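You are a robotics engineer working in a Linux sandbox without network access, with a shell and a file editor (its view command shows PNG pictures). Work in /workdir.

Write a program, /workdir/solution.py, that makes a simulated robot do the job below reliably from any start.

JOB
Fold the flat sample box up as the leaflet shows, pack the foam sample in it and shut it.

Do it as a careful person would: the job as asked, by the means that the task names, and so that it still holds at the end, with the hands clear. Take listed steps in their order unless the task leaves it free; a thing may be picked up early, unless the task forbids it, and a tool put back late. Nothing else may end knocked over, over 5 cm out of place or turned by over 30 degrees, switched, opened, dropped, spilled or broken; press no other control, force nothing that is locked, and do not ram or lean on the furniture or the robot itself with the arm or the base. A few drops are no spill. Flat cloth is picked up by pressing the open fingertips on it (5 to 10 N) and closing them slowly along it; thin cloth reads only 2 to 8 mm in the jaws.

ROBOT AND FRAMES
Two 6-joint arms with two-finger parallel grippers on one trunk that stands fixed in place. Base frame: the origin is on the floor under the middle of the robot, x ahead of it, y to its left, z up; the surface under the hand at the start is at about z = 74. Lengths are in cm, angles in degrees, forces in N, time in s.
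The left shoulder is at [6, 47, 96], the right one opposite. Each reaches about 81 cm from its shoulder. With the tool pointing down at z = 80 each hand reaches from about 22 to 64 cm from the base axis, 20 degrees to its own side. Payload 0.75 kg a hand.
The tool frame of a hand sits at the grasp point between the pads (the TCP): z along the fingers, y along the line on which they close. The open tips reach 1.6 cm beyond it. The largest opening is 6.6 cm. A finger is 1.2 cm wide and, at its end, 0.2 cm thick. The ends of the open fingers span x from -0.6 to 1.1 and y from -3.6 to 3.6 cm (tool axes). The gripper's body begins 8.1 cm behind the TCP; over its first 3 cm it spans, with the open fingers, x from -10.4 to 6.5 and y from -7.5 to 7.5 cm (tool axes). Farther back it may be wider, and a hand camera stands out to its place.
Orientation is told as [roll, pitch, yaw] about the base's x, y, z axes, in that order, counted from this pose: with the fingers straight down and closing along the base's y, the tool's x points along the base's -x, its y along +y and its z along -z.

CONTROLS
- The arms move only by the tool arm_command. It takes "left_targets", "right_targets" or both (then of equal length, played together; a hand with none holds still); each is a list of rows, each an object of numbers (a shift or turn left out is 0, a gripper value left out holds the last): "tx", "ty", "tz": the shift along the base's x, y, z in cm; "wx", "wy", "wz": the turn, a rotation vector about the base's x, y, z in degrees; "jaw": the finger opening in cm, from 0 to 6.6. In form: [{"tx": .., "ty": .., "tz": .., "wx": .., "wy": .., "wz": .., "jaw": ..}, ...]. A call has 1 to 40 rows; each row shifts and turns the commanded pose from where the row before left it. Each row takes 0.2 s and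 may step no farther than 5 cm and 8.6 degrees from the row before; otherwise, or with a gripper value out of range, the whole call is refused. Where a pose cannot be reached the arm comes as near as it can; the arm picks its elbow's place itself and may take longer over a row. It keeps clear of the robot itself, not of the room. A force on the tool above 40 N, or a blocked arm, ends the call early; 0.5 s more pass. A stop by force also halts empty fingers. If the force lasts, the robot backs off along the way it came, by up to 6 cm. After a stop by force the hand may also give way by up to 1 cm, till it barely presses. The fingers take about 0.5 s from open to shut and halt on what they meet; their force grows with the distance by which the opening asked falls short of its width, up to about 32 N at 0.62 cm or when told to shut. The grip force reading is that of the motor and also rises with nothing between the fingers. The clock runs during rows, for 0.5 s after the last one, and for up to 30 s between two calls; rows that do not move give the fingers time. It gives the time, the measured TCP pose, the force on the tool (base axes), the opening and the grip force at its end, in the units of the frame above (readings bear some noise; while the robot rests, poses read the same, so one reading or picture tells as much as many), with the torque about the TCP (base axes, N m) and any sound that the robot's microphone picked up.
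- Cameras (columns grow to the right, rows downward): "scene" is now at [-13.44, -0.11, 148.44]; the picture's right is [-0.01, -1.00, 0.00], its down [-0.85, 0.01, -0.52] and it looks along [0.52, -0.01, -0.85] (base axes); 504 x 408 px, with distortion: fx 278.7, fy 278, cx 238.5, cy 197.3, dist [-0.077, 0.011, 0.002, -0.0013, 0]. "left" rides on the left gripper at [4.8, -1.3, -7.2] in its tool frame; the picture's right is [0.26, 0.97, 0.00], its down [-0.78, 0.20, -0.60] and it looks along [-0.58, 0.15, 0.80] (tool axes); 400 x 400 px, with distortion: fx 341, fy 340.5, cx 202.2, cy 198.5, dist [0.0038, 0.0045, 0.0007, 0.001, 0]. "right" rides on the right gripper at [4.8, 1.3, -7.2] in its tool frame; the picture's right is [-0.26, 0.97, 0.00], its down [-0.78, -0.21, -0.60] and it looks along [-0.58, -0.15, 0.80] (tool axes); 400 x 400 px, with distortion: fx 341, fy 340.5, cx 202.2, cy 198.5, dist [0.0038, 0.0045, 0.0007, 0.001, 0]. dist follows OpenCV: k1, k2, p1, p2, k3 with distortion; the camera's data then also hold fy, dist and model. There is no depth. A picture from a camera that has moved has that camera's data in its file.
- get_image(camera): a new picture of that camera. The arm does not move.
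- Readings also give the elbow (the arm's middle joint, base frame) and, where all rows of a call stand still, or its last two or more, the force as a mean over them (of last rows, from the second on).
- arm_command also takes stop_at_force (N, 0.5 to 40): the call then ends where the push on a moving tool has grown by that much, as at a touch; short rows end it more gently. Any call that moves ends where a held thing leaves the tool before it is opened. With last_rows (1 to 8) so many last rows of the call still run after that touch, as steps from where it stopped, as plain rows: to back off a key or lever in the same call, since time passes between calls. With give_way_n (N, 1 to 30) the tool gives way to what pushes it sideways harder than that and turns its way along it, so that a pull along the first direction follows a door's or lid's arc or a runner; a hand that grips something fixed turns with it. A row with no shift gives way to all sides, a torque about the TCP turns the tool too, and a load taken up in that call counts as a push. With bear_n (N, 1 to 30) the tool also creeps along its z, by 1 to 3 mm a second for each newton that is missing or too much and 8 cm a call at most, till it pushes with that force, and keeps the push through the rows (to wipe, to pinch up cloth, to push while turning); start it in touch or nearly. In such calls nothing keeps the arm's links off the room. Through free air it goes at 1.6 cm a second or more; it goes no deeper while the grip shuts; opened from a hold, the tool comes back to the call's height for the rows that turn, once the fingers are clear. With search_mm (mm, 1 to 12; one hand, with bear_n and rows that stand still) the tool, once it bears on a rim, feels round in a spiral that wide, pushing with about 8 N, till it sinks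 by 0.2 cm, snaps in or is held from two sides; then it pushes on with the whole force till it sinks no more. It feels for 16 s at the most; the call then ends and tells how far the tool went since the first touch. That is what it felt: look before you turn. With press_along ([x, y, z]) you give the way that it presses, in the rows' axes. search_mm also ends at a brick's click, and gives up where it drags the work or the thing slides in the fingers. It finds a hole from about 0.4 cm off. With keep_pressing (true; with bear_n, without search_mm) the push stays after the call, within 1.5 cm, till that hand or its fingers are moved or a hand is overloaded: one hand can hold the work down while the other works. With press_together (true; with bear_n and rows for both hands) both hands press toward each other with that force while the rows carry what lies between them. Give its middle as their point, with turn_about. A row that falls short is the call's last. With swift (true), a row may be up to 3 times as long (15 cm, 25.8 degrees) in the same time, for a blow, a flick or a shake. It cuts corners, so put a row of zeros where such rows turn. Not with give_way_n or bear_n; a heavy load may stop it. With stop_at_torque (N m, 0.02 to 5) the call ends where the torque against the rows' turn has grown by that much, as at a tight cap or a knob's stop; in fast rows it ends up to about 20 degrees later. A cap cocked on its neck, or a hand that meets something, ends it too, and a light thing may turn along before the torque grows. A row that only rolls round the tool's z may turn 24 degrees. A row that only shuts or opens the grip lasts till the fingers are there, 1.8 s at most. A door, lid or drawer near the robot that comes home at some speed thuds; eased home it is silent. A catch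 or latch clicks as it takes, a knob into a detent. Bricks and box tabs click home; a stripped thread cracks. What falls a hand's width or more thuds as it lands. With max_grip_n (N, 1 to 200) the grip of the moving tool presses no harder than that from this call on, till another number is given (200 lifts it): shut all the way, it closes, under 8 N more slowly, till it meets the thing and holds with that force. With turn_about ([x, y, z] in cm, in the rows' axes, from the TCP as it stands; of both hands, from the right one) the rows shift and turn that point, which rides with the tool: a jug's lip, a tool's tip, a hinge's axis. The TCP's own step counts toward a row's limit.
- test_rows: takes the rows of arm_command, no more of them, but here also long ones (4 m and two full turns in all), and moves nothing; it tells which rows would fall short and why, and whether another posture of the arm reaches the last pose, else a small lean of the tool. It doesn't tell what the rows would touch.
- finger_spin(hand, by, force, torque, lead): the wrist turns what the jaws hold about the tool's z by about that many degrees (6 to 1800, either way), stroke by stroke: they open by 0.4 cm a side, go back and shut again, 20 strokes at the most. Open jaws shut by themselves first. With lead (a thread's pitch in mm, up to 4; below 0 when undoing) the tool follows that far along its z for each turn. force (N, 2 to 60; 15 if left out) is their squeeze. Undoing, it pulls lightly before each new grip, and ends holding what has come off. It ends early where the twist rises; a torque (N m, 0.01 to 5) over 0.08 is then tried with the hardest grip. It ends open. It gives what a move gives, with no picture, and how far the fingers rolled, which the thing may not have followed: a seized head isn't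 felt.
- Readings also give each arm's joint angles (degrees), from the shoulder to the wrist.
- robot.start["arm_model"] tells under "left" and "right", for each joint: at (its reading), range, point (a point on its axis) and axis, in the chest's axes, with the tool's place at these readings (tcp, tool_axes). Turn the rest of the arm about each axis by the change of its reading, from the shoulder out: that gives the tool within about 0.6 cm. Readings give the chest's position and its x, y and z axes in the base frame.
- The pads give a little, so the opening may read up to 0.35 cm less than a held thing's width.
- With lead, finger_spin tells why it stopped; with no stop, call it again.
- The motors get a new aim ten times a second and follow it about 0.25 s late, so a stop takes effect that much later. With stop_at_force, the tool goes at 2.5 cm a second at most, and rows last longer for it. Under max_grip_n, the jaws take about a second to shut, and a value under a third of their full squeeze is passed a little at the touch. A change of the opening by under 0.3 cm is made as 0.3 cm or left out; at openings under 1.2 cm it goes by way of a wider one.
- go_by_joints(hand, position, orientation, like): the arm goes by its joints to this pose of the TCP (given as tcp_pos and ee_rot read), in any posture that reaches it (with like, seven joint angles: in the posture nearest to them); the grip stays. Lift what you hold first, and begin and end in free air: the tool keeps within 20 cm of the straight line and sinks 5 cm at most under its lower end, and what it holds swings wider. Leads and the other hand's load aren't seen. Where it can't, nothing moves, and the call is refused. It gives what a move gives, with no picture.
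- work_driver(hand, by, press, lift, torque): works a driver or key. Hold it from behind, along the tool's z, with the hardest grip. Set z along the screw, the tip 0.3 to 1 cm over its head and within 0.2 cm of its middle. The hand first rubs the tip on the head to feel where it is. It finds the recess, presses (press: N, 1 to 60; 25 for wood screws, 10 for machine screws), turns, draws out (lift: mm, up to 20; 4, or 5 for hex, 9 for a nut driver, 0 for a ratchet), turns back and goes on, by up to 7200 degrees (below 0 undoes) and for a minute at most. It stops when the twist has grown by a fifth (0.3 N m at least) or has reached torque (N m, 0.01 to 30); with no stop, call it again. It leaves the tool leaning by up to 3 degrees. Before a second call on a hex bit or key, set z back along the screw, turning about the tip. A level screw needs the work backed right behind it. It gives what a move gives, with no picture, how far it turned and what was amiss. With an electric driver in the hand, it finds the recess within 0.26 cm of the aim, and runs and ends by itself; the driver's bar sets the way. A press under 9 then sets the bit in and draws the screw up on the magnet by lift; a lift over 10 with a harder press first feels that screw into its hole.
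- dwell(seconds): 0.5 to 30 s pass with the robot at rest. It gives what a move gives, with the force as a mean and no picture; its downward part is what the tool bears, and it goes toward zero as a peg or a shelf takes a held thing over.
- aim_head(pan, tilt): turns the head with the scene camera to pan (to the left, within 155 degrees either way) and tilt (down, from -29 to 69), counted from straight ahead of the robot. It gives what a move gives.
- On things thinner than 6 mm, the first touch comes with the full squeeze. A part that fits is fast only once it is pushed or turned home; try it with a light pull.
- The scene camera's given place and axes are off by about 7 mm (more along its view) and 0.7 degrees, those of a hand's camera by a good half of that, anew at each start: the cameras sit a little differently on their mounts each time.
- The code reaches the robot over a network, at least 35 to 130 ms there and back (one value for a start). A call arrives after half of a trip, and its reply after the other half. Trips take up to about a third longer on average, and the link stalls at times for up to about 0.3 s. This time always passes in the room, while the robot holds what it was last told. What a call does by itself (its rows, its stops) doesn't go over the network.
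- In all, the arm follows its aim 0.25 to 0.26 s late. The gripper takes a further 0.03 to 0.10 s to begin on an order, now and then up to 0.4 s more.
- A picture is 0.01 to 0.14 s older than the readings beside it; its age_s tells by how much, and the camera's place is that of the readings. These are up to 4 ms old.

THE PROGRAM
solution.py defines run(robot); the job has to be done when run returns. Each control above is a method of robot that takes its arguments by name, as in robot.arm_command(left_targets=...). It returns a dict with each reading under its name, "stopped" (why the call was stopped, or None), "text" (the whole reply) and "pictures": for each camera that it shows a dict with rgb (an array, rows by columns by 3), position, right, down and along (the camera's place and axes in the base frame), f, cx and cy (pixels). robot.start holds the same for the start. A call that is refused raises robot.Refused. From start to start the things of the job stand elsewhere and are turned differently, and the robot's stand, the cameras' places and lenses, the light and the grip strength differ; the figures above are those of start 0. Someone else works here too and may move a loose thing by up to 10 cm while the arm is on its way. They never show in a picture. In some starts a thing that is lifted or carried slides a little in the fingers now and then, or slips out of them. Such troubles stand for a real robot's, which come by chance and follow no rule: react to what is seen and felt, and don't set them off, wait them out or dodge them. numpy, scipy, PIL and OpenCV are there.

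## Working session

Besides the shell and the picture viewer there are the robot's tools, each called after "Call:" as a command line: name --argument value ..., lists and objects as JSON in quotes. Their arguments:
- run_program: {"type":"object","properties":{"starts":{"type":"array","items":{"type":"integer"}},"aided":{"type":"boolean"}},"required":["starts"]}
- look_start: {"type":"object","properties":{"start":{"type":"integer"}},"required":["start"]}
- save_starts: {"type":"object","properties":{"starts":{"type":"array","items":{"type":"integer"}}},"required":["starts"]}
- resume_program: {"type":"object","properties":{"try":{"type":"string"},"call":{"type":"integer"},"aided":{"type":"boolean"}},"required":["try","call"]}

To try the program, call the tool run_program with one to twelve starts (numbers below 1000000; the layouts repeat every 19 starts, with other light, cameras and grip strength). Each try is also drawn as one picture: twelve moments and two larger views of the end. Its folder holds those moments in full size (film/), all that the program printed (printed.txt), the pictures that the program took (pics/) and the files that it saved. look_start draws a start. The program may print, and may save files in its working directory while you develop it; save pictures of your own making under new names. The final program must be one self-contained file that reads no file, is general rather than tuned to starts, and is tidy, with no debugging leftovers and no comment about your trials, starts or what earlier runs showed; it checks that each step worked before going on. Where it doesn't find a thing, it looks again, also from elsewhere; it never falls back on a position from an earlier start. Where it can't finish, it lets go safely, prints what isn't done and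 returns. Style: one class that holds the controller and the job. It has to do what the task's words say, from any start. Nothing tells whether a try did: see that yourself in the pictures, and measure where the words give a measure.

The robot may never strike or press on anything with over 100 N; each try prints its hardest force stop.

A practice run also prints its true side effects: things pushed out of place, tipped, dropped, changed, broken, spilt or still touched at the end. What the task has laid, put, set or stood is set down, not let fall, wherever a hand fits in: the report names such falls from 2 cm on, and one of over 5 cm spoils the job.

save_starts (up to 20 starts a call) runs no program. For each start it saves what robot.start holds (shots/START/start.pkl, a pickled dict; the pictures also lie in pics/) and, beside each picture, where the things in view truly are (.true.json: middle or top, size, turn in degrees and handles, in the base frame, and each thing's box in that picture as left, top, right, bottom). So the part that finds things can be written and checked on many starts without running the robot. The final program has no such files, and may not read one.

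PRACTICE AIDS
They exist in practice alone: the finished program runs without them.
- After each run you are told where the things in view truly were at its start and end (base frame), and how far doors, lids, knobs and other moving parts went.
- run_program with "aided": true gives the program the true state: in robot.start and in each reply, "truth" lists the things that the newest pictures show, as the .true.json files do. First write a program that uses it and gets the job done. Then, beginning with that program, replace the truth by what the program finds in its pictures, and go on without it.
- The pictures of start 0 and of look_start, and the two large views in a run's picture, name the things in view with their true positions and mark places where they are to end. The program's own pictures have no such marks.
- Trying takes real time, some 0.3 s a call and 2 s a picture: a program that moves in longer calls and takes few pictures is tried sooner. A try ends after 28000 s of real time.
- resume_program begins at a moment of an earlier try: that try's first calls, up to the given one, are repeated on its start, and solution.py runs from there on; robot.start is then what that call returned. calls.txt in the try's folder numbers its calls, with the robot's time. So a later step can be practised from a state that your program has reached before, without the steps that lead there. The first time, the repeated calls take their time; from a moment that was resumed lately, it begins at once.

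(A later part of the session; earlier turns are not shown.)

```bash
cd /workdir; ls; wc -l src/* dev/*; cat mk.sh o.sh; cat src/a_head.py src/b_arm.py
```

```text
__pycache__
dev
mk.sh
o.sh
pics
runs
shots
solution.py
src
start0
  126 src/a_head.py
  239 src/b_arm.py
  273 src/c_eye.py
  106 src/d_hand.py
   71 dev/ba.py
   64 dev/base.py
   33 dev/cal.py
   15 dev/e1.py
   34 dev/e2.py
   36 dev/e3.py
   32 dev/fing.py
   53 dev/flat.py
   57 dev/harness.py
   26 dev/kin.py
   15 dev/lay.py
   12 dev/mont.py
   23 dev/off.py
   23 dev/track.py
   24 dev/util.py
   24 dev/x1.py
   35 dev/x2.py
   26 dev/x3.py
   36 dev/x4.py
   25 dev/x5.py
   23 dev/x6.py
 1431 total
#!/bin/bash
# mk.sh experiment [checkpoint]
cd /workdir
if [ -n "$2" ]; then R="'/workdir/runs/$2.pkl'"; else R=None; fi
(cat src/[a-y]_*.py; echo "RESUME=$R"; cat dev/harness.py dev/$1.py) > solution.py
python3 -m py_compile solution.py
#!/bin/bash
r=$(ls -d /workdir/runs/* | tail -1); echo $r; cat $r/out.txt | sed 's/ j6.[56][0-9]*\/[0-9.]*//g; s/  */ /g; s/\[ /[/g; s/ \]/]/g'; date +%H:%M
"""Folds the flat sample box as its leaflet shows, packs the foam sample in it and shuts it.

Lengths are in cm and angles in degrees. Poses are 4 x 4 matrices. The box's frame lies on the
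table under the middle of its floor, with y toward the lid and x toward the far side wall.
"""
import itertools

import cv2
import numpy as np
from scipy.ndimage import distance_transform_edt, map_coordinates
from scipy.optimize import least_squares
from scipy.spatial.transform import Rotation

HANDS = ('left', 'right')
SIGN = {'left': 1, 'right': -1}
OTHER = {'left': 'right', 'right': 'left'}
TABLE = 74.0
OPEN = 6.6
CARD = 0.16

# The arms: play in each joint, and sag for each cm by which the hand's weight levers on it.
PLAY = np.array([0.16, 1.2, 0.4, 0.22, 0.22, 0.19])
SAG = np.array([0.0, 0.028, 0.013, 0.06, 0.017, 0.0])
# The middle of a fingertip's edge, and balls (x, y, z, radius) round the gripper's body, in tool axes.
TIP = np.array([0.3, 0.0, 1.6])
BODY = np.array([(0, -5.2, -9.6, 2.7), (0, -1.8, -9.6, 2.7), (0, 1.8, -9.6, 2.7), (0, 5.2, -9.6, 2.7),
                 (5.2, 0, -7.8, 2.2), (-7.8, 0, -11.5, 3.0), (-4, 0, -12.5, 2.5),
                 (0, 0, -13.5, 3.5), (0, 0, -17, 3.5), (0, 0, -20, 3.6)])
# The front edge and the top of the robot's own platform.
PLATFORM = (17.0, 83.5)

# The cut of the card. For each panel: its parent, a point on its crease, the direction in which
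# it leads away from that crease, and its outline, all as the card lies flat.
PANELS = {
    'floor': (None, (0, 0), (0, 1), [(-9.62, -9.05), (9.62, -9.05), (9.62, 8.85), (-9.62, 8.85)]),
    'front': ('floor', (0, -9.05), (0, -1), [(-9.65, -14.3), (9.65, -14.3), (9.65, -9.05), (-9.65, -9.05)]),
    'top': ('front', (0, -14.3), (0, -1), [(-9.38, -14.8), (9.38, -14.8), (9.38, -14.3), (-9.38, -14.3)]),
    'inner': ('top', (0, -14.8), (0, -1), [(-9.07, -19.85), (9.07, -19.85), (9.38, -14.8), (-9.38, -14.8)]),
    'back': ('floor', (0, 8.85), (0, 1), [(-9.6, 8.85), (9.6, 8.85), (9.6, 14.0), (-9.6, 14.0)]),
    'lid': ('back', (0, 14.0), (0, 1), [(-9.25, 14.0), (9.25, 14.0), (9.25, 31.15), (-9.25, 31.15)]),
    'flap': ('lid', (0, 31.15), (0, 1), [(-8.85, 31.15), (8.85, 31.15), (7.65, 35.58), (-7.65, 35.58)]),
}
for _end, _s in (('far', 1), ('near', -1)):
    for _name, _parent, _at, _way, _outline in (
            ('side', 'floor', (9.62, 0), (1, 0), [(9.62, -8.85), (14.78, -8.85), (14.78, 8.62), (9.62, 8.62)]),
            ('front ear', f'{_end} side', (12, -8.85), (0, -1),
             [(9.81, -14.9), (13.62, -14.9), (14.64, -12.88), (14.64, -8.85), (9.81, -8.85)]),
            ('back ear', f'{_end} side', (12, 8.62), (0, 1),
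             [(9.81, 8.62), (14.64, 8.62), (14.64, 12.2), (13.64, 14.23), (9.81, 14.23)]),
            ('wing', 'lid', (9.25, 22), (1, 0), [(9.25, 14.42), (9.9, 14.5), (10.81, 14.95), (12.17, 16.41),
                                                 (13.74, 19.27), (13.74, 28.88), (9.25, 30.65)])):
        PANELS[f'{_end} {_name}'] = (_parent, (_s * _at[0], _at[1]), (_s * _way[0], _way[1]),
                                     [(_s * x, y) for x, y in _outline[::_s]])
NAMES = list(PANELS)


def unit(v):
    v = np.asarray(v, float)
    return v / np.linalg.norm(v, axis=-1, keepdims=True)


def pose(at=(0, 0, 0), turn=(0, 0, 0)):
    """The pose with this place and this rotation vector."""
    T = np.eye(4)
    T[:3, :3] = cv2.Rodrigues(np.radians(np.asarray(turn, float)))[0]
    T[:3, 3] = at
    return T


def inverse(T):
    return np.linalg.inv(T)


def carry(T, points):
    return np.asarray(points, float) @ T[:3, :3].T + T[:3, 3]


def turn_of(R):
    return Rotation.from_matrix(R[..., :3, :3]).as_rotvec(degrees=True)


def spin(axis, angles):
    """Rotation matrices about the y (1) or z (2) axis."""
    c, s = np.cos(np.radians(angles)), np.sin(np.radians(angles))
    i, j = (axis + 1) % 3, (axis + 2) % 3
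    R = np.zeros(np.shape(angles) + (3, 3))
    R[..., axis, axis] = 1
    R[..., i, i], R[..., j, j], R[..., i, j], R[..., j, i] = c, c, -s, s
    return R


def sin(a):
    return np.sin(np.radians(a))


def cos(a):
    return np.cos(np.radians(a))


class Stuck(Exception):
    """A step could not be carried out."""


class BoxPacker:
    """The controller of the two arms, their eyes and the job."""

    def __init__(self, robot):
        self.robot = robot
        self.links, self.limits = {}, {}
        self.q, self.aim, self.slack, self.bias, self.goal, self.jaw = {}, {}, {}, {}, {}, {}
        # For the hands that bear on something: by how many degrees the shoulder is aimed too low.
        self.pressing = {}
        self.flip = dict.fromkeys(HANDS, 0)
        # Corrections: for each camera its turn and shift on its mount, for each arm its joints' offsets.
        self.mount = {name: np.zeros(6) for name in HANDS + ('scene',)}
        self.offset = {h: np.zeros(6) for h in HANDS}
        self.sightings, self.backdrop = [], {}
        self.box = None
        self.fold = dict.fromkeys(NAMES, 0.0)
        self.leaflet = self.foam = None
        self.reading = robot.start
        for h in HANDS:
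            self.measure_arm(h, robot.start)
            self.restart_arm(h)
        self.cut_edges()

    # ------------------------------------------------------------------ kinematics

    def measure_arm(self, h, start):
        model, joints = start['arm_model'][h], [0, 1, 3, 4, 5, 6]
        points = np.array(model['point'])[joints]
        upper, fore, hand = np.diff([points[1], points[2], points[4], model['tcp']], axis=0)
        lean = np.degrees(np.arccos(unit(upper)[2])) - model['at'][1]
        self.links[h] = (points[1] + start['chest position'], *np.linalg.norm([upper, fore, hand], axis=1), lean)
        self.limits[h] = np.array(model['range'])[joints].T

    def chain(self, h, q):
        """The tool's poses, and the places of shoulder, elbow and wrist, at these joint angles."""
        shoulder, upper, fore, hand, lean = self.links[h]
        q, s = np.asarray(q, float), -SIGN[h]
        pan = spin(2, s * q[..., 0])
        elbow = shoulder + upper * (pan @ spin(1, q[..., 1] + lean))[..., 2]
        forearm = pan @ spin(1, q[..., 1] + q[..., 2])
        wrist = elbow + fore * forearm[..., 2]
        T = np.zeros(q.shape[:-1] + (4, 4))
        T[..., :3, :3] = forearm @ spin(2, s * q[..., 3]) @ spin(1, q[..., 4]) @ spin(2, s * q[..., 5])
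        T[..., :3, 3] = wrist + hand * T[..., :3, 2]
        T[..., 3, 3] = 1
        return T, shoulder, elbow, wrist

    def fk(self, h, q):
        return self.chain(h, q)[0]

    def ik(self, h, T):
        """Joint angles for these poses, elbow up and wrist bent down; an arm too short is stretched."""
        shoulder, upper, fore, hand, lean = self.links[h]
        T, s = np.asarray(T), -SIGN[h]
        w = T[..., :3, 3] - hand * T[..., :3, 2] - shoulder
        pan = np.degrees(np.arctan2(w[..., 1], w[..., 0]))
        bend = np.degrees(np.arccos(np.clip(((w * w).sum(-1) - upper ** 2 - fore ** 2) / (2 * upper * fore), -1, 1)))
        lift = np.degrees(np.arctan2(np.hypot(w[..., 0], w[..., 1]), w[..., 2])
                          - np.arctan2(fore * sin(bend), upper + fore * cos(bend)))
        W = np.swapaxes(spin(2, pan) @ spin(1, lift + bend), -1, -2) @ T[..., :3, :3]
        wrist = np.degrees([s * np.arctan2(W[..., 1, 2], W[..., 0, 2]), np.arccos(np.clip(W[..., 2, 2], -1, 1)),
                            s * np.arctan2(W[..., 2, 1], -W[..., 2, 0])])
        return np.stack([s * pan, lift - lean, bend + lean, *wrist], -1)

    def leeway(self, h, q):
        """How many degrees a run of joint angles keeps from the limits, a stretched arm and a straight wrist."""
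        q = np.atleast_2d(q)
        low, high = self.limits[h] + self.offset[h]
        room = min((q - low).min(), (high - q).min(), q[:, 2].min() - 28, q[:, 4].min() - 12)
        return -90 if len(q) > 1 and np.abs(np.diff(q, axis=0)).max() > 120 else room

    def tool(self, h):
        """Where the tool truly is."""
        return self.fk(h, self.q[h] + self.offset[h])

    def sag(self, h, q):
        T, shoulder, elbow, wrist = self.chain(h, q)
        across = spin(2, -SIGN[h] * q[0])[:, 1]
        forearm = unit(wrist - elbow)
        axes = [across, across, across, -SIGN[h] * forearm, unit(np.cross(forearm, T[:3, 2])), across]
        weight = carry(T, (0, 0, -11))
        levers = np.cross(axes, weight - np.array([shoulder, shoulder, elbow, wrist, wrist, wrist]))
        return -SAG * levers[:, 2]

    # ------------------------------------------------------------------ motion

    def read_joints(self, h):
        r = self.reading
        T = pose(r[f'{h}_tcp_pos'])
        T[:3, :3] = Rotation.from_euler('xyz', r[f'{h}_ee_rot'], degrees=True).as_matrix() * [-1, 1, -1]
        T[:3, :3] = np.array(r['chest axes']) @ T[:3, :3]
        T[:3, 3] = np.array(r['chest axes']) @ T[:3, 3]
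        coarse = np.array(r[f'{h}_joint angles'])[[0, 1, 3, 4, 5, 6]]
        return coarse + np.clip(self.ik(h, T) - coarse, -0.05, 0.05)

    def restart_arm(self, h):
        """Takes up an arm's state from its readings alone."""
        self.q[h] = self.read_joints(h)
        self.aim[h] = self.q[h] - self.sag(h, self.q[h])
        self.slack[h], self.bias[h] = np.zeros(6), np.zeros(6)
        self.goal[h] = self.q[h] + self.offset[h]
        self.jaw[h] = min(OPEN, max(0.0, self.reading[f'{h}_opening']))

    def rows_for(self, h, steps):
        """Rows that bring the joints through these steps in spite of their play and sag."""
        rows, at, went = [], self.q[h].copy(), np.zeros(6)
        for goal, jaw in steps:
            change = goal - self.offset[h] - at
            moves = np.abs(change) > 0.06
            went = np.where(moves, np.where(went * change > 0, went, 0) + change, went)
            at = np.where(moves, at + change, at)
            self.slack[h] = np.where(moves, PLAY * np.sign(change), self.slack[h])
            aim = at + self.slack[h] - self.sag(h, at) - self.bias[h]
            aim[1] += self.pressing.get(h, 0)
            old, new = self.fk(h, [self.aim[h], aim])
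            step = np.r_[new[:3, 3] - old[:3, 3], turn_of(new[:3, :3] @ old[:3, :3].T)]
            parts = int(max(np.linalg.norm(step[:3]) / 4.95, np.linalg.norm(step[3:]) / 8.5)) + 1
            row = dict(zip(('tx', 'ty', 'tz', 'wx', 'wy', 'wz'), map(float, step / parts)))
            if jaw != self.jaw[h]:
                row['jaw'] = float(jaw)
            rows += [row] * parts
            self.aim[h], self.goal[h], self.jaw[h] = aim, goal, jaw
        return rows, went

    def play(self, tracks, **options):
        """Plays a list of (joint angles, jaw) for each hand, and learns from where the joints end."""
        for first in range(0, max(map(len, tracks.values())), 32):
            rows, went = {}, {}
            for h, steps in tracks.items():
                if steps[first:]:
                    rows[h], went[h] = self.rows_for(h, steps[first:first + 32])
            count = max(map(len, rows.values()))
            for i in range(0, count, 40):
                targets = {f'{h}_targets': (r + [{'tx': 0.0}] * (count - len(r)))[i:i + 40] for h, r in rows.items()}
                self.note(self.robot.arm_command(**targets, **options), went if i + 40 >= count else {})
                trouble = self.reading['stopped'] or ('short by' in self.reading['text'] and 'out of reach')
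                if trouble:
                    for h in rows:
                        jaw = self.jaw[h]
                        self.restart_arm(h)
                        self.jaw[h] = jaw
                    raise Stuck(f'a move ended early: {trouble}')

    def note(self, reading, went):
        self.reading = reading
        for h in HANDS:
            self.q[h] = self.read_joints(h)
            if h in went or h not in self.pressing:
                behind = self.aim[h] + self.sag(h, self.q[h]) + self.bias[h] - self.q[h]
                sliding = np.abs(went.get(h, 0)) > 0.4
                self.slack[h] = np.where(sliding, self.slack[h], np.clip(behind, -PLAY, PLAY))
                if h in went and h not in self.pressing:
                    self.bias[h] = np.clip(self.bias[h] + self.slack[h] - behind, -1.2, 1.2)

    def dwell(self, seconds):
        self.note(self.robot.dwell(seconds=seconds), {})

    def line(self, h, way, step, start=None):
        """The steps along straight lines through the (pose, jaw) of this way."""
        T, jaw = start or (self.fk(h, self.goal[h]), self.jaw[h])
        poses, jaws = [], []
        for U, opening in way:
            shift, turn = U[:3, 3] - T[:3, 3], turn_of(U[:3, :3] @ T[:3, :3].T)
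            count = int(max(np.linalg.norm(shift) / step, np.linalg.norm(turn) / 6)) + 1
            for f in np.arange(1, count + 1) / count:
                poses.append(pose(T[:3, 3] + f * shift, f * turn) @ pose(turn=turn_of(T)))
                jaws.append(opening if f == 1 else jaw + f * (opening - jaw))
            T, jaw = U, opening
        return list(zip(self.ik(h, poses), jaws))

    def move(self, ways, step=1.5, **options):
        """Moves the hands along their ways, each a list of (pose, jaw)."""
        self.play({h: self.line(h, way, step) for h, way in ways.items()}, **options)

    def miss(self, h):
        """By how much the fingertips fall short of where they were sent."""
        return carry(self.fk(h, self.goal[h]), TIP) - carry(self.tool(h), TIP)

    def settle(self, *hands, within=0.13):
        for _ in range(3):
            off = [h for h in hands if np.linalg.norm(self.miss(h)) > within]
            if not off:
                return
            self.play({h: [(self.goal[h], self.jaw[h])] for h in off})

    # ------------------------------------------------------------------ keeping clear

    def balls(self, h, q, jaw):
        """Centres and radii of balls that cover the fingers (the first eight), the gripper and the arm."""
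        T, shoulder, elbow, wrist = self.chain(h, np.atleast_2d(q))
        fingers = [(TIP[0], s * (jaw / 2 + 0.1 + 0.17 * d), TIP[2] - d, 0.4 + 0.26 * d)
                   for d in (0.5, 2, 4, 6.5) for s in (1, -1)]
        local = np.r_[fingers, BODY]
        hand = local[:, :3] @ np.swapaxes(T[:, :3, :3], 1, 2) + T[:, None, :3, 3]
        arm = [wrist + f * (elbow - wrist) for f in (0.17, 0.35, 0.55, 0.78, 1)] + [(elbow + shoulder) / 2]
        return np.concatenate([hand, np.stack(arm, 1)], 1), np.r_[local[:, 3], [3.8] * len(arm)]

    def room(self, h, q, jaw=OPEN, other=None, transit=False):
        """The least gap to the furniture and the other arm; in transit also to the box and the foam."""
        centres, radii = self.balls(h, q, jaw)
        x, z = centres[..., 0], centres[..., 2]
        gaps = [np.hypot(np.maximum(x - PLATFORM[0], 0), np.maximum(z - PLATFORM[1], 0)) - radii,
                (z - TABLE - radii)[:, 0 if transit else 8:]]
        if self.leaflet is not None:
            u, v, w = carry(inverse(self.leaflet), centres).transpose(2, 0, 1)
            ahead = -u * cos(15) + w * sin(15)
            gaps.append(np.linalg.norm(np.maximum([ahead, np.abs(v) - 21, w - 27], 0), axis=0) - radii)
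        if other is not False:
            theirs, sizes = self.balls(OTHER[h], self.goal[OTHER[h]] if other is None else other, OPEN)
            gaps.append(np.linalg.norm(centres[:, :, None] - theirs[:, None], axis=-1) - radii[:, None] - sizes)
        if transit and self.box is not None:
            things = self.standing_points()
            gaps.append(np.linalg.norm(centres[:, :18, None] - things, axis=-1) - radii[:18, None])
        return min(g.min(initial=99) for g in gaps)

    def standing_points(self):
        points = self.edge_points(self.box, self.fold)[0][::2]
        points = points[points[:, 2] > TABLE + 1]
        if self.foam is not None:
            top = list(itertools.product(np.linspace(-5.5, 5.5, 6), (-2.8, 0, 2.8), [3.4]))
            points = np.r_[points, carry(self.foam, top)]
        return points

    def sweep(self, points):
        """Joint angles along straight lines in joint space, in steps that fit a row."""
        steps = []
            count = int(np.linalg.norm((b - a) * [2.2, 2.2, 1.5, 1, 1.1, 1]) / 7) + 1
            steps += list(a + (b - a) * (np.arange(1, count + 1) / count)[:, None])
        return np.array(steps)

    def home(self, h):
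        """Joint angles with the hand drawn back to its own side, out of the scene camera's view of the box."""
        return self.ik(h, pose((31, SIGN[h] * 40, 104), (0, 180, 0)))

    def route(self, h, q):
        """A way through free air to these joint angles, over the top or by way of home if need be."""
        def raised(p, by):
            T = self.fk(h, p)
            T[:3, 3] += by * unit([0, 0, 1] - T[:3, 2])
            return self.ik(h, T)

        start = self.goal[h]
        need = min(2.0, self.room(h, start, self.jaw[h], transit=True), self.room(h, q, self.jaw[h], transit=True))
        vias = [[]] + [[raised(start, by), raised(q, by)] for by in (4, 9, 16)]
        vias += [[raised(start, by), self.home(h), raised(q, by)] for by in (5, 12)]
        best = None
        for via in vias:
            steps = self.sweep([start, *via, q])
            gap = min(self.room(h, steps, self.jaw[h], transit=True),
                      self.leeway(h, via) + 8 if via else 99)
            if gap > need - 0.3:
                return steps
            if best is None or gap > best[0]:
                best = gap, steps
        if best[0] < min(0, need - 1):
            raise Stuck(f'the {h} hand finds no free way')
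        return best[1]

    def travel(self, h, q, jaw=None):
        self.play({h: [(p, self.jaw[h] if jaw is None else jaw) for p in self.route(h, q)]})
```

```bash
cd /workdir; cat src/d_hand.py dev/harness.py dev/x5.py dev/x6.py dev/x1.py dev/off.py
```

```text
    # ------------------------------------------------------------------ handling

    def crease(self, name, along):
        """A frame on this panel's crease: x leads on from its parent, z is the way it folds."""
        parent, at, way, _ = PANELS[name]
        at = (at[0], along) if way[0] else (along, at[1])
        T = pose((*at, CARD / 2), (0, 0, np.degrees(np.arctan2(way[1], way[0]))))
        return self.panel_poses(self.box, self.fold)[parent] @ T

    @staticmethod
    def stance(at, point, across, jaw=OPEN, finger=0):
        """(pose, jaw) with the tool pointing this way and its jaws closing along across.

        With finger 0 the spot midway between the fingertips is at the given place; with 1 or -1
        the inner edge of the fingertip on that side of across.
        """
        y = unit(across)
        z = unit(point - y * (y @ point))
        T = np.eye(4)
        T[:3, :3] = np.transpose([np.cross(y, z), y, z])
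        T[:3, 3] = np.asarray(at, float) - T[:3, :3] @ (TIP + [0, finger * jaw / 2, 0])
        return T, jaw

    def placed(self, h, frame, way):
        """A way in this frame as one in the room, with the hand's fingers swapped if so chosen."""
        swap = pose((2 * TIP[0], 0, 0), (0, 0, 180)) if self.flip[h] else np.eye(4)
        return [(frame @ T @ swap, jaw) for T, jaw in way]

    def merit(self, h, frame, way, other=None):
        """How much room this way leaves, with the fingers the better way round; that way is chosen."""
        merits = []
        for self.flip[h] in (0, 1):
            q = self.ik(h, [T for T, _ in self.placed(h, frame, way)])
            merits.append(min(self.leeway(h, q) / 3, self.room(h, q, other=other)))
        self.flip[h] = int(np.argmax(merits))
        return max(merits)

    def approach(self, h, frame, way):
        """Travels to the start of a way."""
        if self.merit(h, frame, way) < 0:
            raise Stuck(f'the {h} hand has no room')
        T, jaw = self.placed(h, frame, way)[0]
        self.travel(h, self.ik(h, T), jaw)

    def go(self, h, frame, way, step=1.5):
        self.move({h: self.placed(h, frame, way)}, step)

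    def fingertip(self, h, frame, finger=0):
        """Where a fingertip is in this frame."""
        side = finger * (-1 if self.flip[h] else 1) * self.reading[f'{h}_opening'] / 2
        return carry(inverse(frame) @ self.tool(h), TIP + [0, side, 0])

    def holding_way(self, h, at, lean=32):
        """Both fingertips come down on the floor at this spot, with the tool leaning to its own side."""
        point = (0, -SIGN[h] * sin(lean), -cos(lean))
        return [self.stance((*at, CARD + 0.48 * sin(lean) + z), point, (1, 0, 0)) for z in (8, 1, 0)]

    def hold(self, h, at, push=1.4):
        way = self.holding_way(h, at)
        self.approach(h, self.box, way)
        self.go(h, self.box, way[1:2], 2.5)
        self.settle(h)
        self.pressing[h] = 0
        self.go(h, self.box, way[2:], 0.6)
        self.pressing[h] = push
        self.play({h: [(self.goal[h], OPEN)]})

    def lift_off(self, h, by=8):
        self.pressing.pop(h, None)
        self.move({h: [(pose((0, 0, by)) @ self.fk(h, self.goal[h]), self.jaw[h])]}, 2.5)

    def chisel(self, u, z, tilt=5, lean=0, jaw=OPEN):
        """In a crease's frame: the outer finger's tip at (u, z), its face sloping outward by tilt."""
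        point = (-sin(tilt) * cos(lean), -sin(lean), -cos(tilt) * cos(lean))
        return self.stance((u, 0, z + 0.48 * abs(sin(lean))), point, (cos(tilt), 0, -sin(tilt)), jaw, 1)

    def sweep_way(self, length, angles, lean, tilt=5):
        """The outer finger's face takes a panel by its edge through these angles, then its tip pushes it over."""
        way = []
        for a in angles:
            if a <= 90:
                u, z = length * cos(a) - sin(tilt) - 0.3 * cos(a), max(length * sin(a) - 1.1, 0.1)
            else:
                u, z = (length - 1.1) * cos(a) + CARD / 2, (length - 1.1) * sin(a) - cos(a) * CARD / 2
            way.append(self.chisel(u, z, tilt * np.clip((130 - a) / 40, 0, 1), lean * np.clip((a - 30) / 60, 0, 1)))
        return way

    def pry(self, h, name, along, length):
        """Lifts a panel that lies on the table by pressing a fingertip on its edge, so that it stays ajar."""
        frame, table = self.crease(name, along), -CARD / 2
        self.go(h, frame, [self.chisel(length + 0.8, 0.6)])
        self.settle(h)
        self.pressing[h] = 0.4
        self.go(h, frame, [self.chisel(length + 0.8, table)], 0.5)
        self.go(h, frame, [self.chisel(length - 0.9, table)], 0.5)
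        del self.pressing[h]
        arc = [self.chisel((length - 0.9) * cos(a), table + length * sin(a)) for a in (8, 16, 24, 32, 40)]
        self.go(h, frame, arc, 0.19)
        held = np.hypot(*self.fingertip(h, frame, 1)[::2])
        self.go(h, frame, [self.chisel(length + 0.8, length * sin(40))])
        return held

    def ear_way(self, down, angles, jaw=0, depth=1.7):
        """In an ear's frame: the jaws straddle its upper edge and go round with it."""
        grip, _ = self.stance((3.5, down * depth, 0), (0, down, 0), (0, 0, 1))
        return [(pose(turn=(0, -a, 0)) @ grip, jaw) for a in angles]

import pickle, time, traceback
np.set_printoptions(precision=2,suppress=True,linewidth=200)
class Tap:
    def __init__(s,r,own): s.r=r; s.own=own; s.start=r.start; s.Refused=r.Refused
    def __getattr__(s,n):
        def f(**k):
            o=getattr(s.r,n)(**k); s.own.got(o,n); return o
        return f
class Dev(BoxPacker):
    def __init__(s,robot):
        s.n=0; s.T={}; s.log=[]; s.out=open('out.txt','w'); s.clock=0; s.txt=open('texts.txt','w'); s.fresh=set()
        s.got(robot.start,'start'); s.n=0
        super().__init__(Tap(robot,s))
        if RESUME:
            s.__dict__.update(pickle.load(open(RESUME,'rb'))); s.pressing=dict(s.pressing or {})
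    def got(s,o,n):
        print(s.n+1,n,o.get('text','').split('truth')[0][:1500],file=s.txt,flush=True)
        s.n+=1; s.clock=o.get('clock',s.clock)
        for t in o.get('truth',[]): s.T[t['name'].replace('flat sample box ','')]=t
        s.fresh={t['name'].replace('flat sample box ','') for t in o.get('truth',[])}
    def p(s,*a): print(*a,file=s.out,flush=True)
    def snap(s,c):
        v=super().snap(c)
        s.log.append(dict(view=dict(v),n=s.n,eye=s.camera(v),truth=(s.true_box(),s.true_fold()) if s.T else None,box=s.box,fold=dict(s.fold),fresh=s.fresh,tag=getattr(s,'tag','')))
        return v
    def mark(s,name):
        d={k:v for k,v in s.__dict__.items() if k not in('robot','out','log','txt')}
        pickle.dump(d,open(f'ck_{name}.pkl','wb')); s.p(f'== {name} call {s.n} t={s.clock:.0f} cpu={time.process_time():.0f}')
    TN={'front':'front wall','top':'wall top','inner':'inner wall','back':'back wall','lid':'lid','flap':'lid flap'}
    for e,f in (('far','right'),('near','left')):
        TN.update({f'{e} side':f'{f} side',f'{e} front ear':f'{f} front ear',f'{e} back ear':f'{f} back ear',f'{e} wing':f'{f} lid wing'})
    def true_fold(s): return {n:float(s.T[s.TN[n]]['now']) if n in s.TN and s.TN[n] in s.T else 0.0 for n in NAMES}
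    def true_box(s):
        ref={'front wall':(0,-9.05),'back wall':(0,8.85),'left side':(-9.62,-.115),'right side':(9.62,-.115)}
        k=[n for n in ref if n in s.T and n in s.fresh]
        if len(k)<2: return None
        A=np.array([ref[n] for n in k])@[1,1j]; P=np.array([s.T[n]['pivot'][:2] for n in k])@[1,1j]
        z=((P-P.mean())*np.conj(A-A.mean())).sum(); z/=abs(z); c=P.mean()-z*A.mean()
        return getattr(s,'G',np.eye(4))@pose((c.real,c.imag,TABLE),(0,0,np.degrees(np.angle(z))))
    def cheat(s):
        b=s.true_box()
        if b is not None: s.box=b
        s.fold=s.true_fold()
    def brief(s,tag,*hands):
        b=s.true_box(); t=s.T.get('flat sample box',{})
        bb=b if b is not None else s.box
        s.p(f'{tag} #{s.n}',*[f"{h[0]}:{carry(inverse(bb)@s.tool(h),TIP)} miss{s.miss(h)} j{s.reading[h+'_opening']}/{s.reading[h+'_finger_force']}" for h in hands],
            'box',None if b is None else np.r_[b[:2,3],turn_of(b)[2]].round(1),*(['z',t.get('centre',[0,0,0])[2],'tilt',t.get('tilt')] if t.get('tilt') else []),
            ' '.join(f"{''.join(w[0] for w in k.split()) if ' ' in k else k}={v:.0f}" for k,v in s.true_fold().items() if abs(v)>.7))
def run(robot):
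    d=Dev(robot)
    try: main(d)
    except Exception: d.p(traceback.format_exc()); print('EXC')
    finally:
        for l in d.log: l['view'].pop('redness',None)
        pickle.dump(d.log,open('log.pkl','wb')); d.p('end',d.n,d.clock)
def side(d,h,name,y):
    L=5.16; lean=20*SIGN[h]*(1 if 'far' in name else -1)
    d.cheat(); d.approach(h,d.crease(name,y),[d.chisel(L+.8,6),d.chisel(L+.8,0)]+d.sweep_way(L,(30,90,150),lean))
    for k in range(6):
        d.cheat()
        if d.fold[name]>10: break
        r=d.pry(h,name,y,L); d.brief(f'pry {r:.2f}',h)
    F=d.crease(name,y); a=d.fold[name]
    d.go(h,F,[d.chisel(L+.8,max(.1,L*sin(a)-1.1))]); d.go(h,F,d.sweep_way(L,np.arange(a,91,15),lean),.8); d.brief('90',h)
    d.go(h,F,d.sweep_way(L,(110,130,150),lean),.8); d.brief('150',h); d.dwell(5); d.brief('held',h)
    d.go(h,F,d.sweep_way(L,(130,110,80,60),lean)+[d.chisel(3,8,0,lean)],1.5); d.brief('free',h)
def main(d):
    d.snap('scene'); d.cheat(); d.flip['right']=0
    side(d,'left','far side',4)
    d.lift_off('right'); d.travel('right',d.home('right')); d.snap('scene'); d.cheat(); d.mark('far')
    h='left'; up=np.array([0,-sin(20),-cos(20)])
    P=lambda z,j,dx=0:d.stance((9.62+dx,3,z),up,(1,0,0),j)
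    d.approach(h,d.box,[P(8,4),P(2.5,4)])
    d.go(h,d.box,[P(2.5,4)]); d.settle(h); d.go(h,d.box,[P(2.5,0)]); d.brief('pinch',h)
    for z in (1.5,4):
        d.go(h,d.box,[P(2.5+z,0,-z*z/48)],1); d.brief(f'lift {z}',h); d.p(d.T['flat sample box'])
    d.go(h,d.box,[P(2.5,0)],1); d.brief('down',h)
    B=pose((39,3,TABLE),(0,0,10)); d.go(h,B,[P(2.6,0)],1); d.settle(h); d.go(h,B,[P(2.6,4),P(8,4)]); d.snap('scene'); d.brief('dragged',h); d.cheat()
    d.hold(h,(0,6)); d.brief('hold',h)
    side(d,'right','near side',-5); d.snap('scene'); d.mark('sides')
def ear(d,h,name,over,hold=5):
    d.cheat(); side=name.split()[0]+' side'; d.fold[side]=87
    F=d.crease(name,14.64*(1 if 'far' in name else -1)); down=-np.sign(F[2,1]); a=d.fold[name]
    W=lambda *k,**kw:d.ear_way(down,*k,**kw)
    way=W([a],3,-3)+W(np.arange(0,over+1,20)); d.p(name,'merit',d.merit(h,F,way))
    d.approach(h,F,way); d.go(h,F,W([a],3)); d.settle(h); d.go(h,F,W([a])); d.brief('start',h)
    d.go(h,F,W(np.linspace(a,90,9))); d.brief(' ',h); d.go(h,F,W(np.linspace(90,over,8))); d.brief(' ',h)
    d.dwell(hold); d.brief('held',h); d.go(h,F,W(np.linspace(over,90,7))+W([90],2.5)+W([90],2.5,-3)); d.brief('free',h)
def drag(d,h,x,y,B):
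    up=np.array([0,-SIGN[h]*sin(20),-cos(20)])
    P=lambda z,j:d.stance((x,y,z),up,(1,0,0),j)
    d.approach(h,d.box,[P(8,4),P(2.5,4)])
    d.go(h,d.box,[P(2.5,4)]); d.settle(h); d.go(h,d.box,[P(2.5,0)]); d.brief('pinch',h)
    d.go(h,B,[P(2.6,0)],1); d.settle(h); d.go(h,B,[P(2.6,4),P(8,4)]); d.snap('scene'); d.brief('dragged',h); d.cheat()
def main(d):
    d.lift_off('left'); d.snap('scene'); d.cheat()
    drag(d,'right',-9.62,-3,pose((33,3,TABLE),(0,0,0))); d.travel('right',d.home('right'))
    d.hold('left',(0,6)); d.mark('C')
    ear(d,'right','near front ear',155); ear(d,'right','far front ear',162,2)
    d.travel('right',d.home('right')); d.lift_off('left'); d.travel('left',d.home('left')); d.snap('scene'); d.cheat()
    d.hold('right',(0,-3)); d.brief('hold','right')
    ear(d,'left','near back ear',170); ear(d,'left','far back ear',160,.5)
    d.travel('left',d.home('left')); d.lift_off('right'); d.travel('right',d.home('right')); d.snap('scene'); d.brief('ears'); d.mark('ears')
def main(d):
    d.play({h:[(p,OPEN) for p in d.sweep([d.goal[h],d.home(h)])] for h in HANDS})
    d.note(d.robot.aim_head(pan=0,tilt=56),{})
    v=d.snap('scene'); d.box=d.find_flat(v); d.p(d.box[:2,3],turn_of(d.box)); d.p(d.add_sighting(v,0))
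    L=d.T.get('leaflet for the sample box')
    if L: d.leaflet=pose((*L['centre'][:2],TABLE),(0,0,L['yaw']+90))@pose((-9.65,0,0))
    F=d.T['foam sample']; d.foam=pose((*F['centre'][:2],TABLE),(0,0,F['yaw']))
    d.calibrate(); d.brief('scene')
    for h in HANDS:
        d.survey(h,0,7); d.p(h,len(d.sightings),d.offset[h],d.mount[h],d.box[:2,3],turn_of(d.box)[2],'miss',d.miss(h))
        d.travel(h,d.home(h))
    d.snap('scene'); d.brief('cal',*HANDS); d.p(d.offset,d.mount,d.box[:2,3],turn_of(d.box)[2])
    d.mark('cal')
    for h in HANDS:
        s=SIGN[h]
        for x,y,lean,yaw in ((0,0,25,90),(8,8*s,10,0),(-6,4*s,30,-90)):
            T=d.box@pose((x,y,0),(-s*lean,0,0))@pose(turn=(0,0,yaw))@pose(turn=(0,180,0))@pose(-TIP)
            up=lambda z:pose((0,0,z))@T
            d.p('leeway',d.leeway(h,d.ik(h,up(3))),d.room(h,d.ik(h,up(0))))
            d.travel(h,d.ik(h,up(3))); d.brief('over',h); d.settle(h); d.brief('settled',h)
            for z in (1,-.3,-1.0,1):
                d.pressing={h} if z<0 else set(); d.move({h:[(up(z),OPEN)]},step=1); d.brief(f'  z={z}',h)
            d.move({h:[(up(3),OPEN)]})
        d.travel(h,d.home(h))
import sys,pickle,glob,types,numpy as np
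np.set_printoptions(precision=1,suppress=True,linewidth=220)
src=''.join(open(f).read() for f in sorted(glob.glob('/workdir/src/[a-y]_*.py')))
exec(compile(src,'src','exec'),globals())
def mk(n=4):
    class R: start=pickle.load(open(f'/workdir/shots/{n}/start.pkl','rb'))
    b=BoxPacker(R)
    for h in HANDS: b.goal[h]=b.home(h)
    return b
def fmap(b,f,xs=range(27,43,2),ys=range(-12,17,4),yaws=(-10,0,10,20,30)):
    print('      '+'   '.join(f'yaw {w:3d} y={ys[0]}..{ys[-1]}'.ljust(3*len(ys)) for w in yaws))
    for x in xs:
        row=[]
        for w in yaws:
            s=''
            for y in ys:
                b.box=pose((x,y,TABLE),(0,0,w))
                for h in HANDS: b.goal[h]=b.home(h)
                m=f(); s+='  .' if m<0 else f'{min(m,9):3.0f}'
            row.append(s)
        print(f'x={x:3d}',' | '.join(row))
def held(b,h,at):
    way=b.holding_way(h,at); m=b.merit(h,b.box,way); b.goal[h]=b.ik(h,b.placed(h,b.box,way)[-1][0]); return m
```

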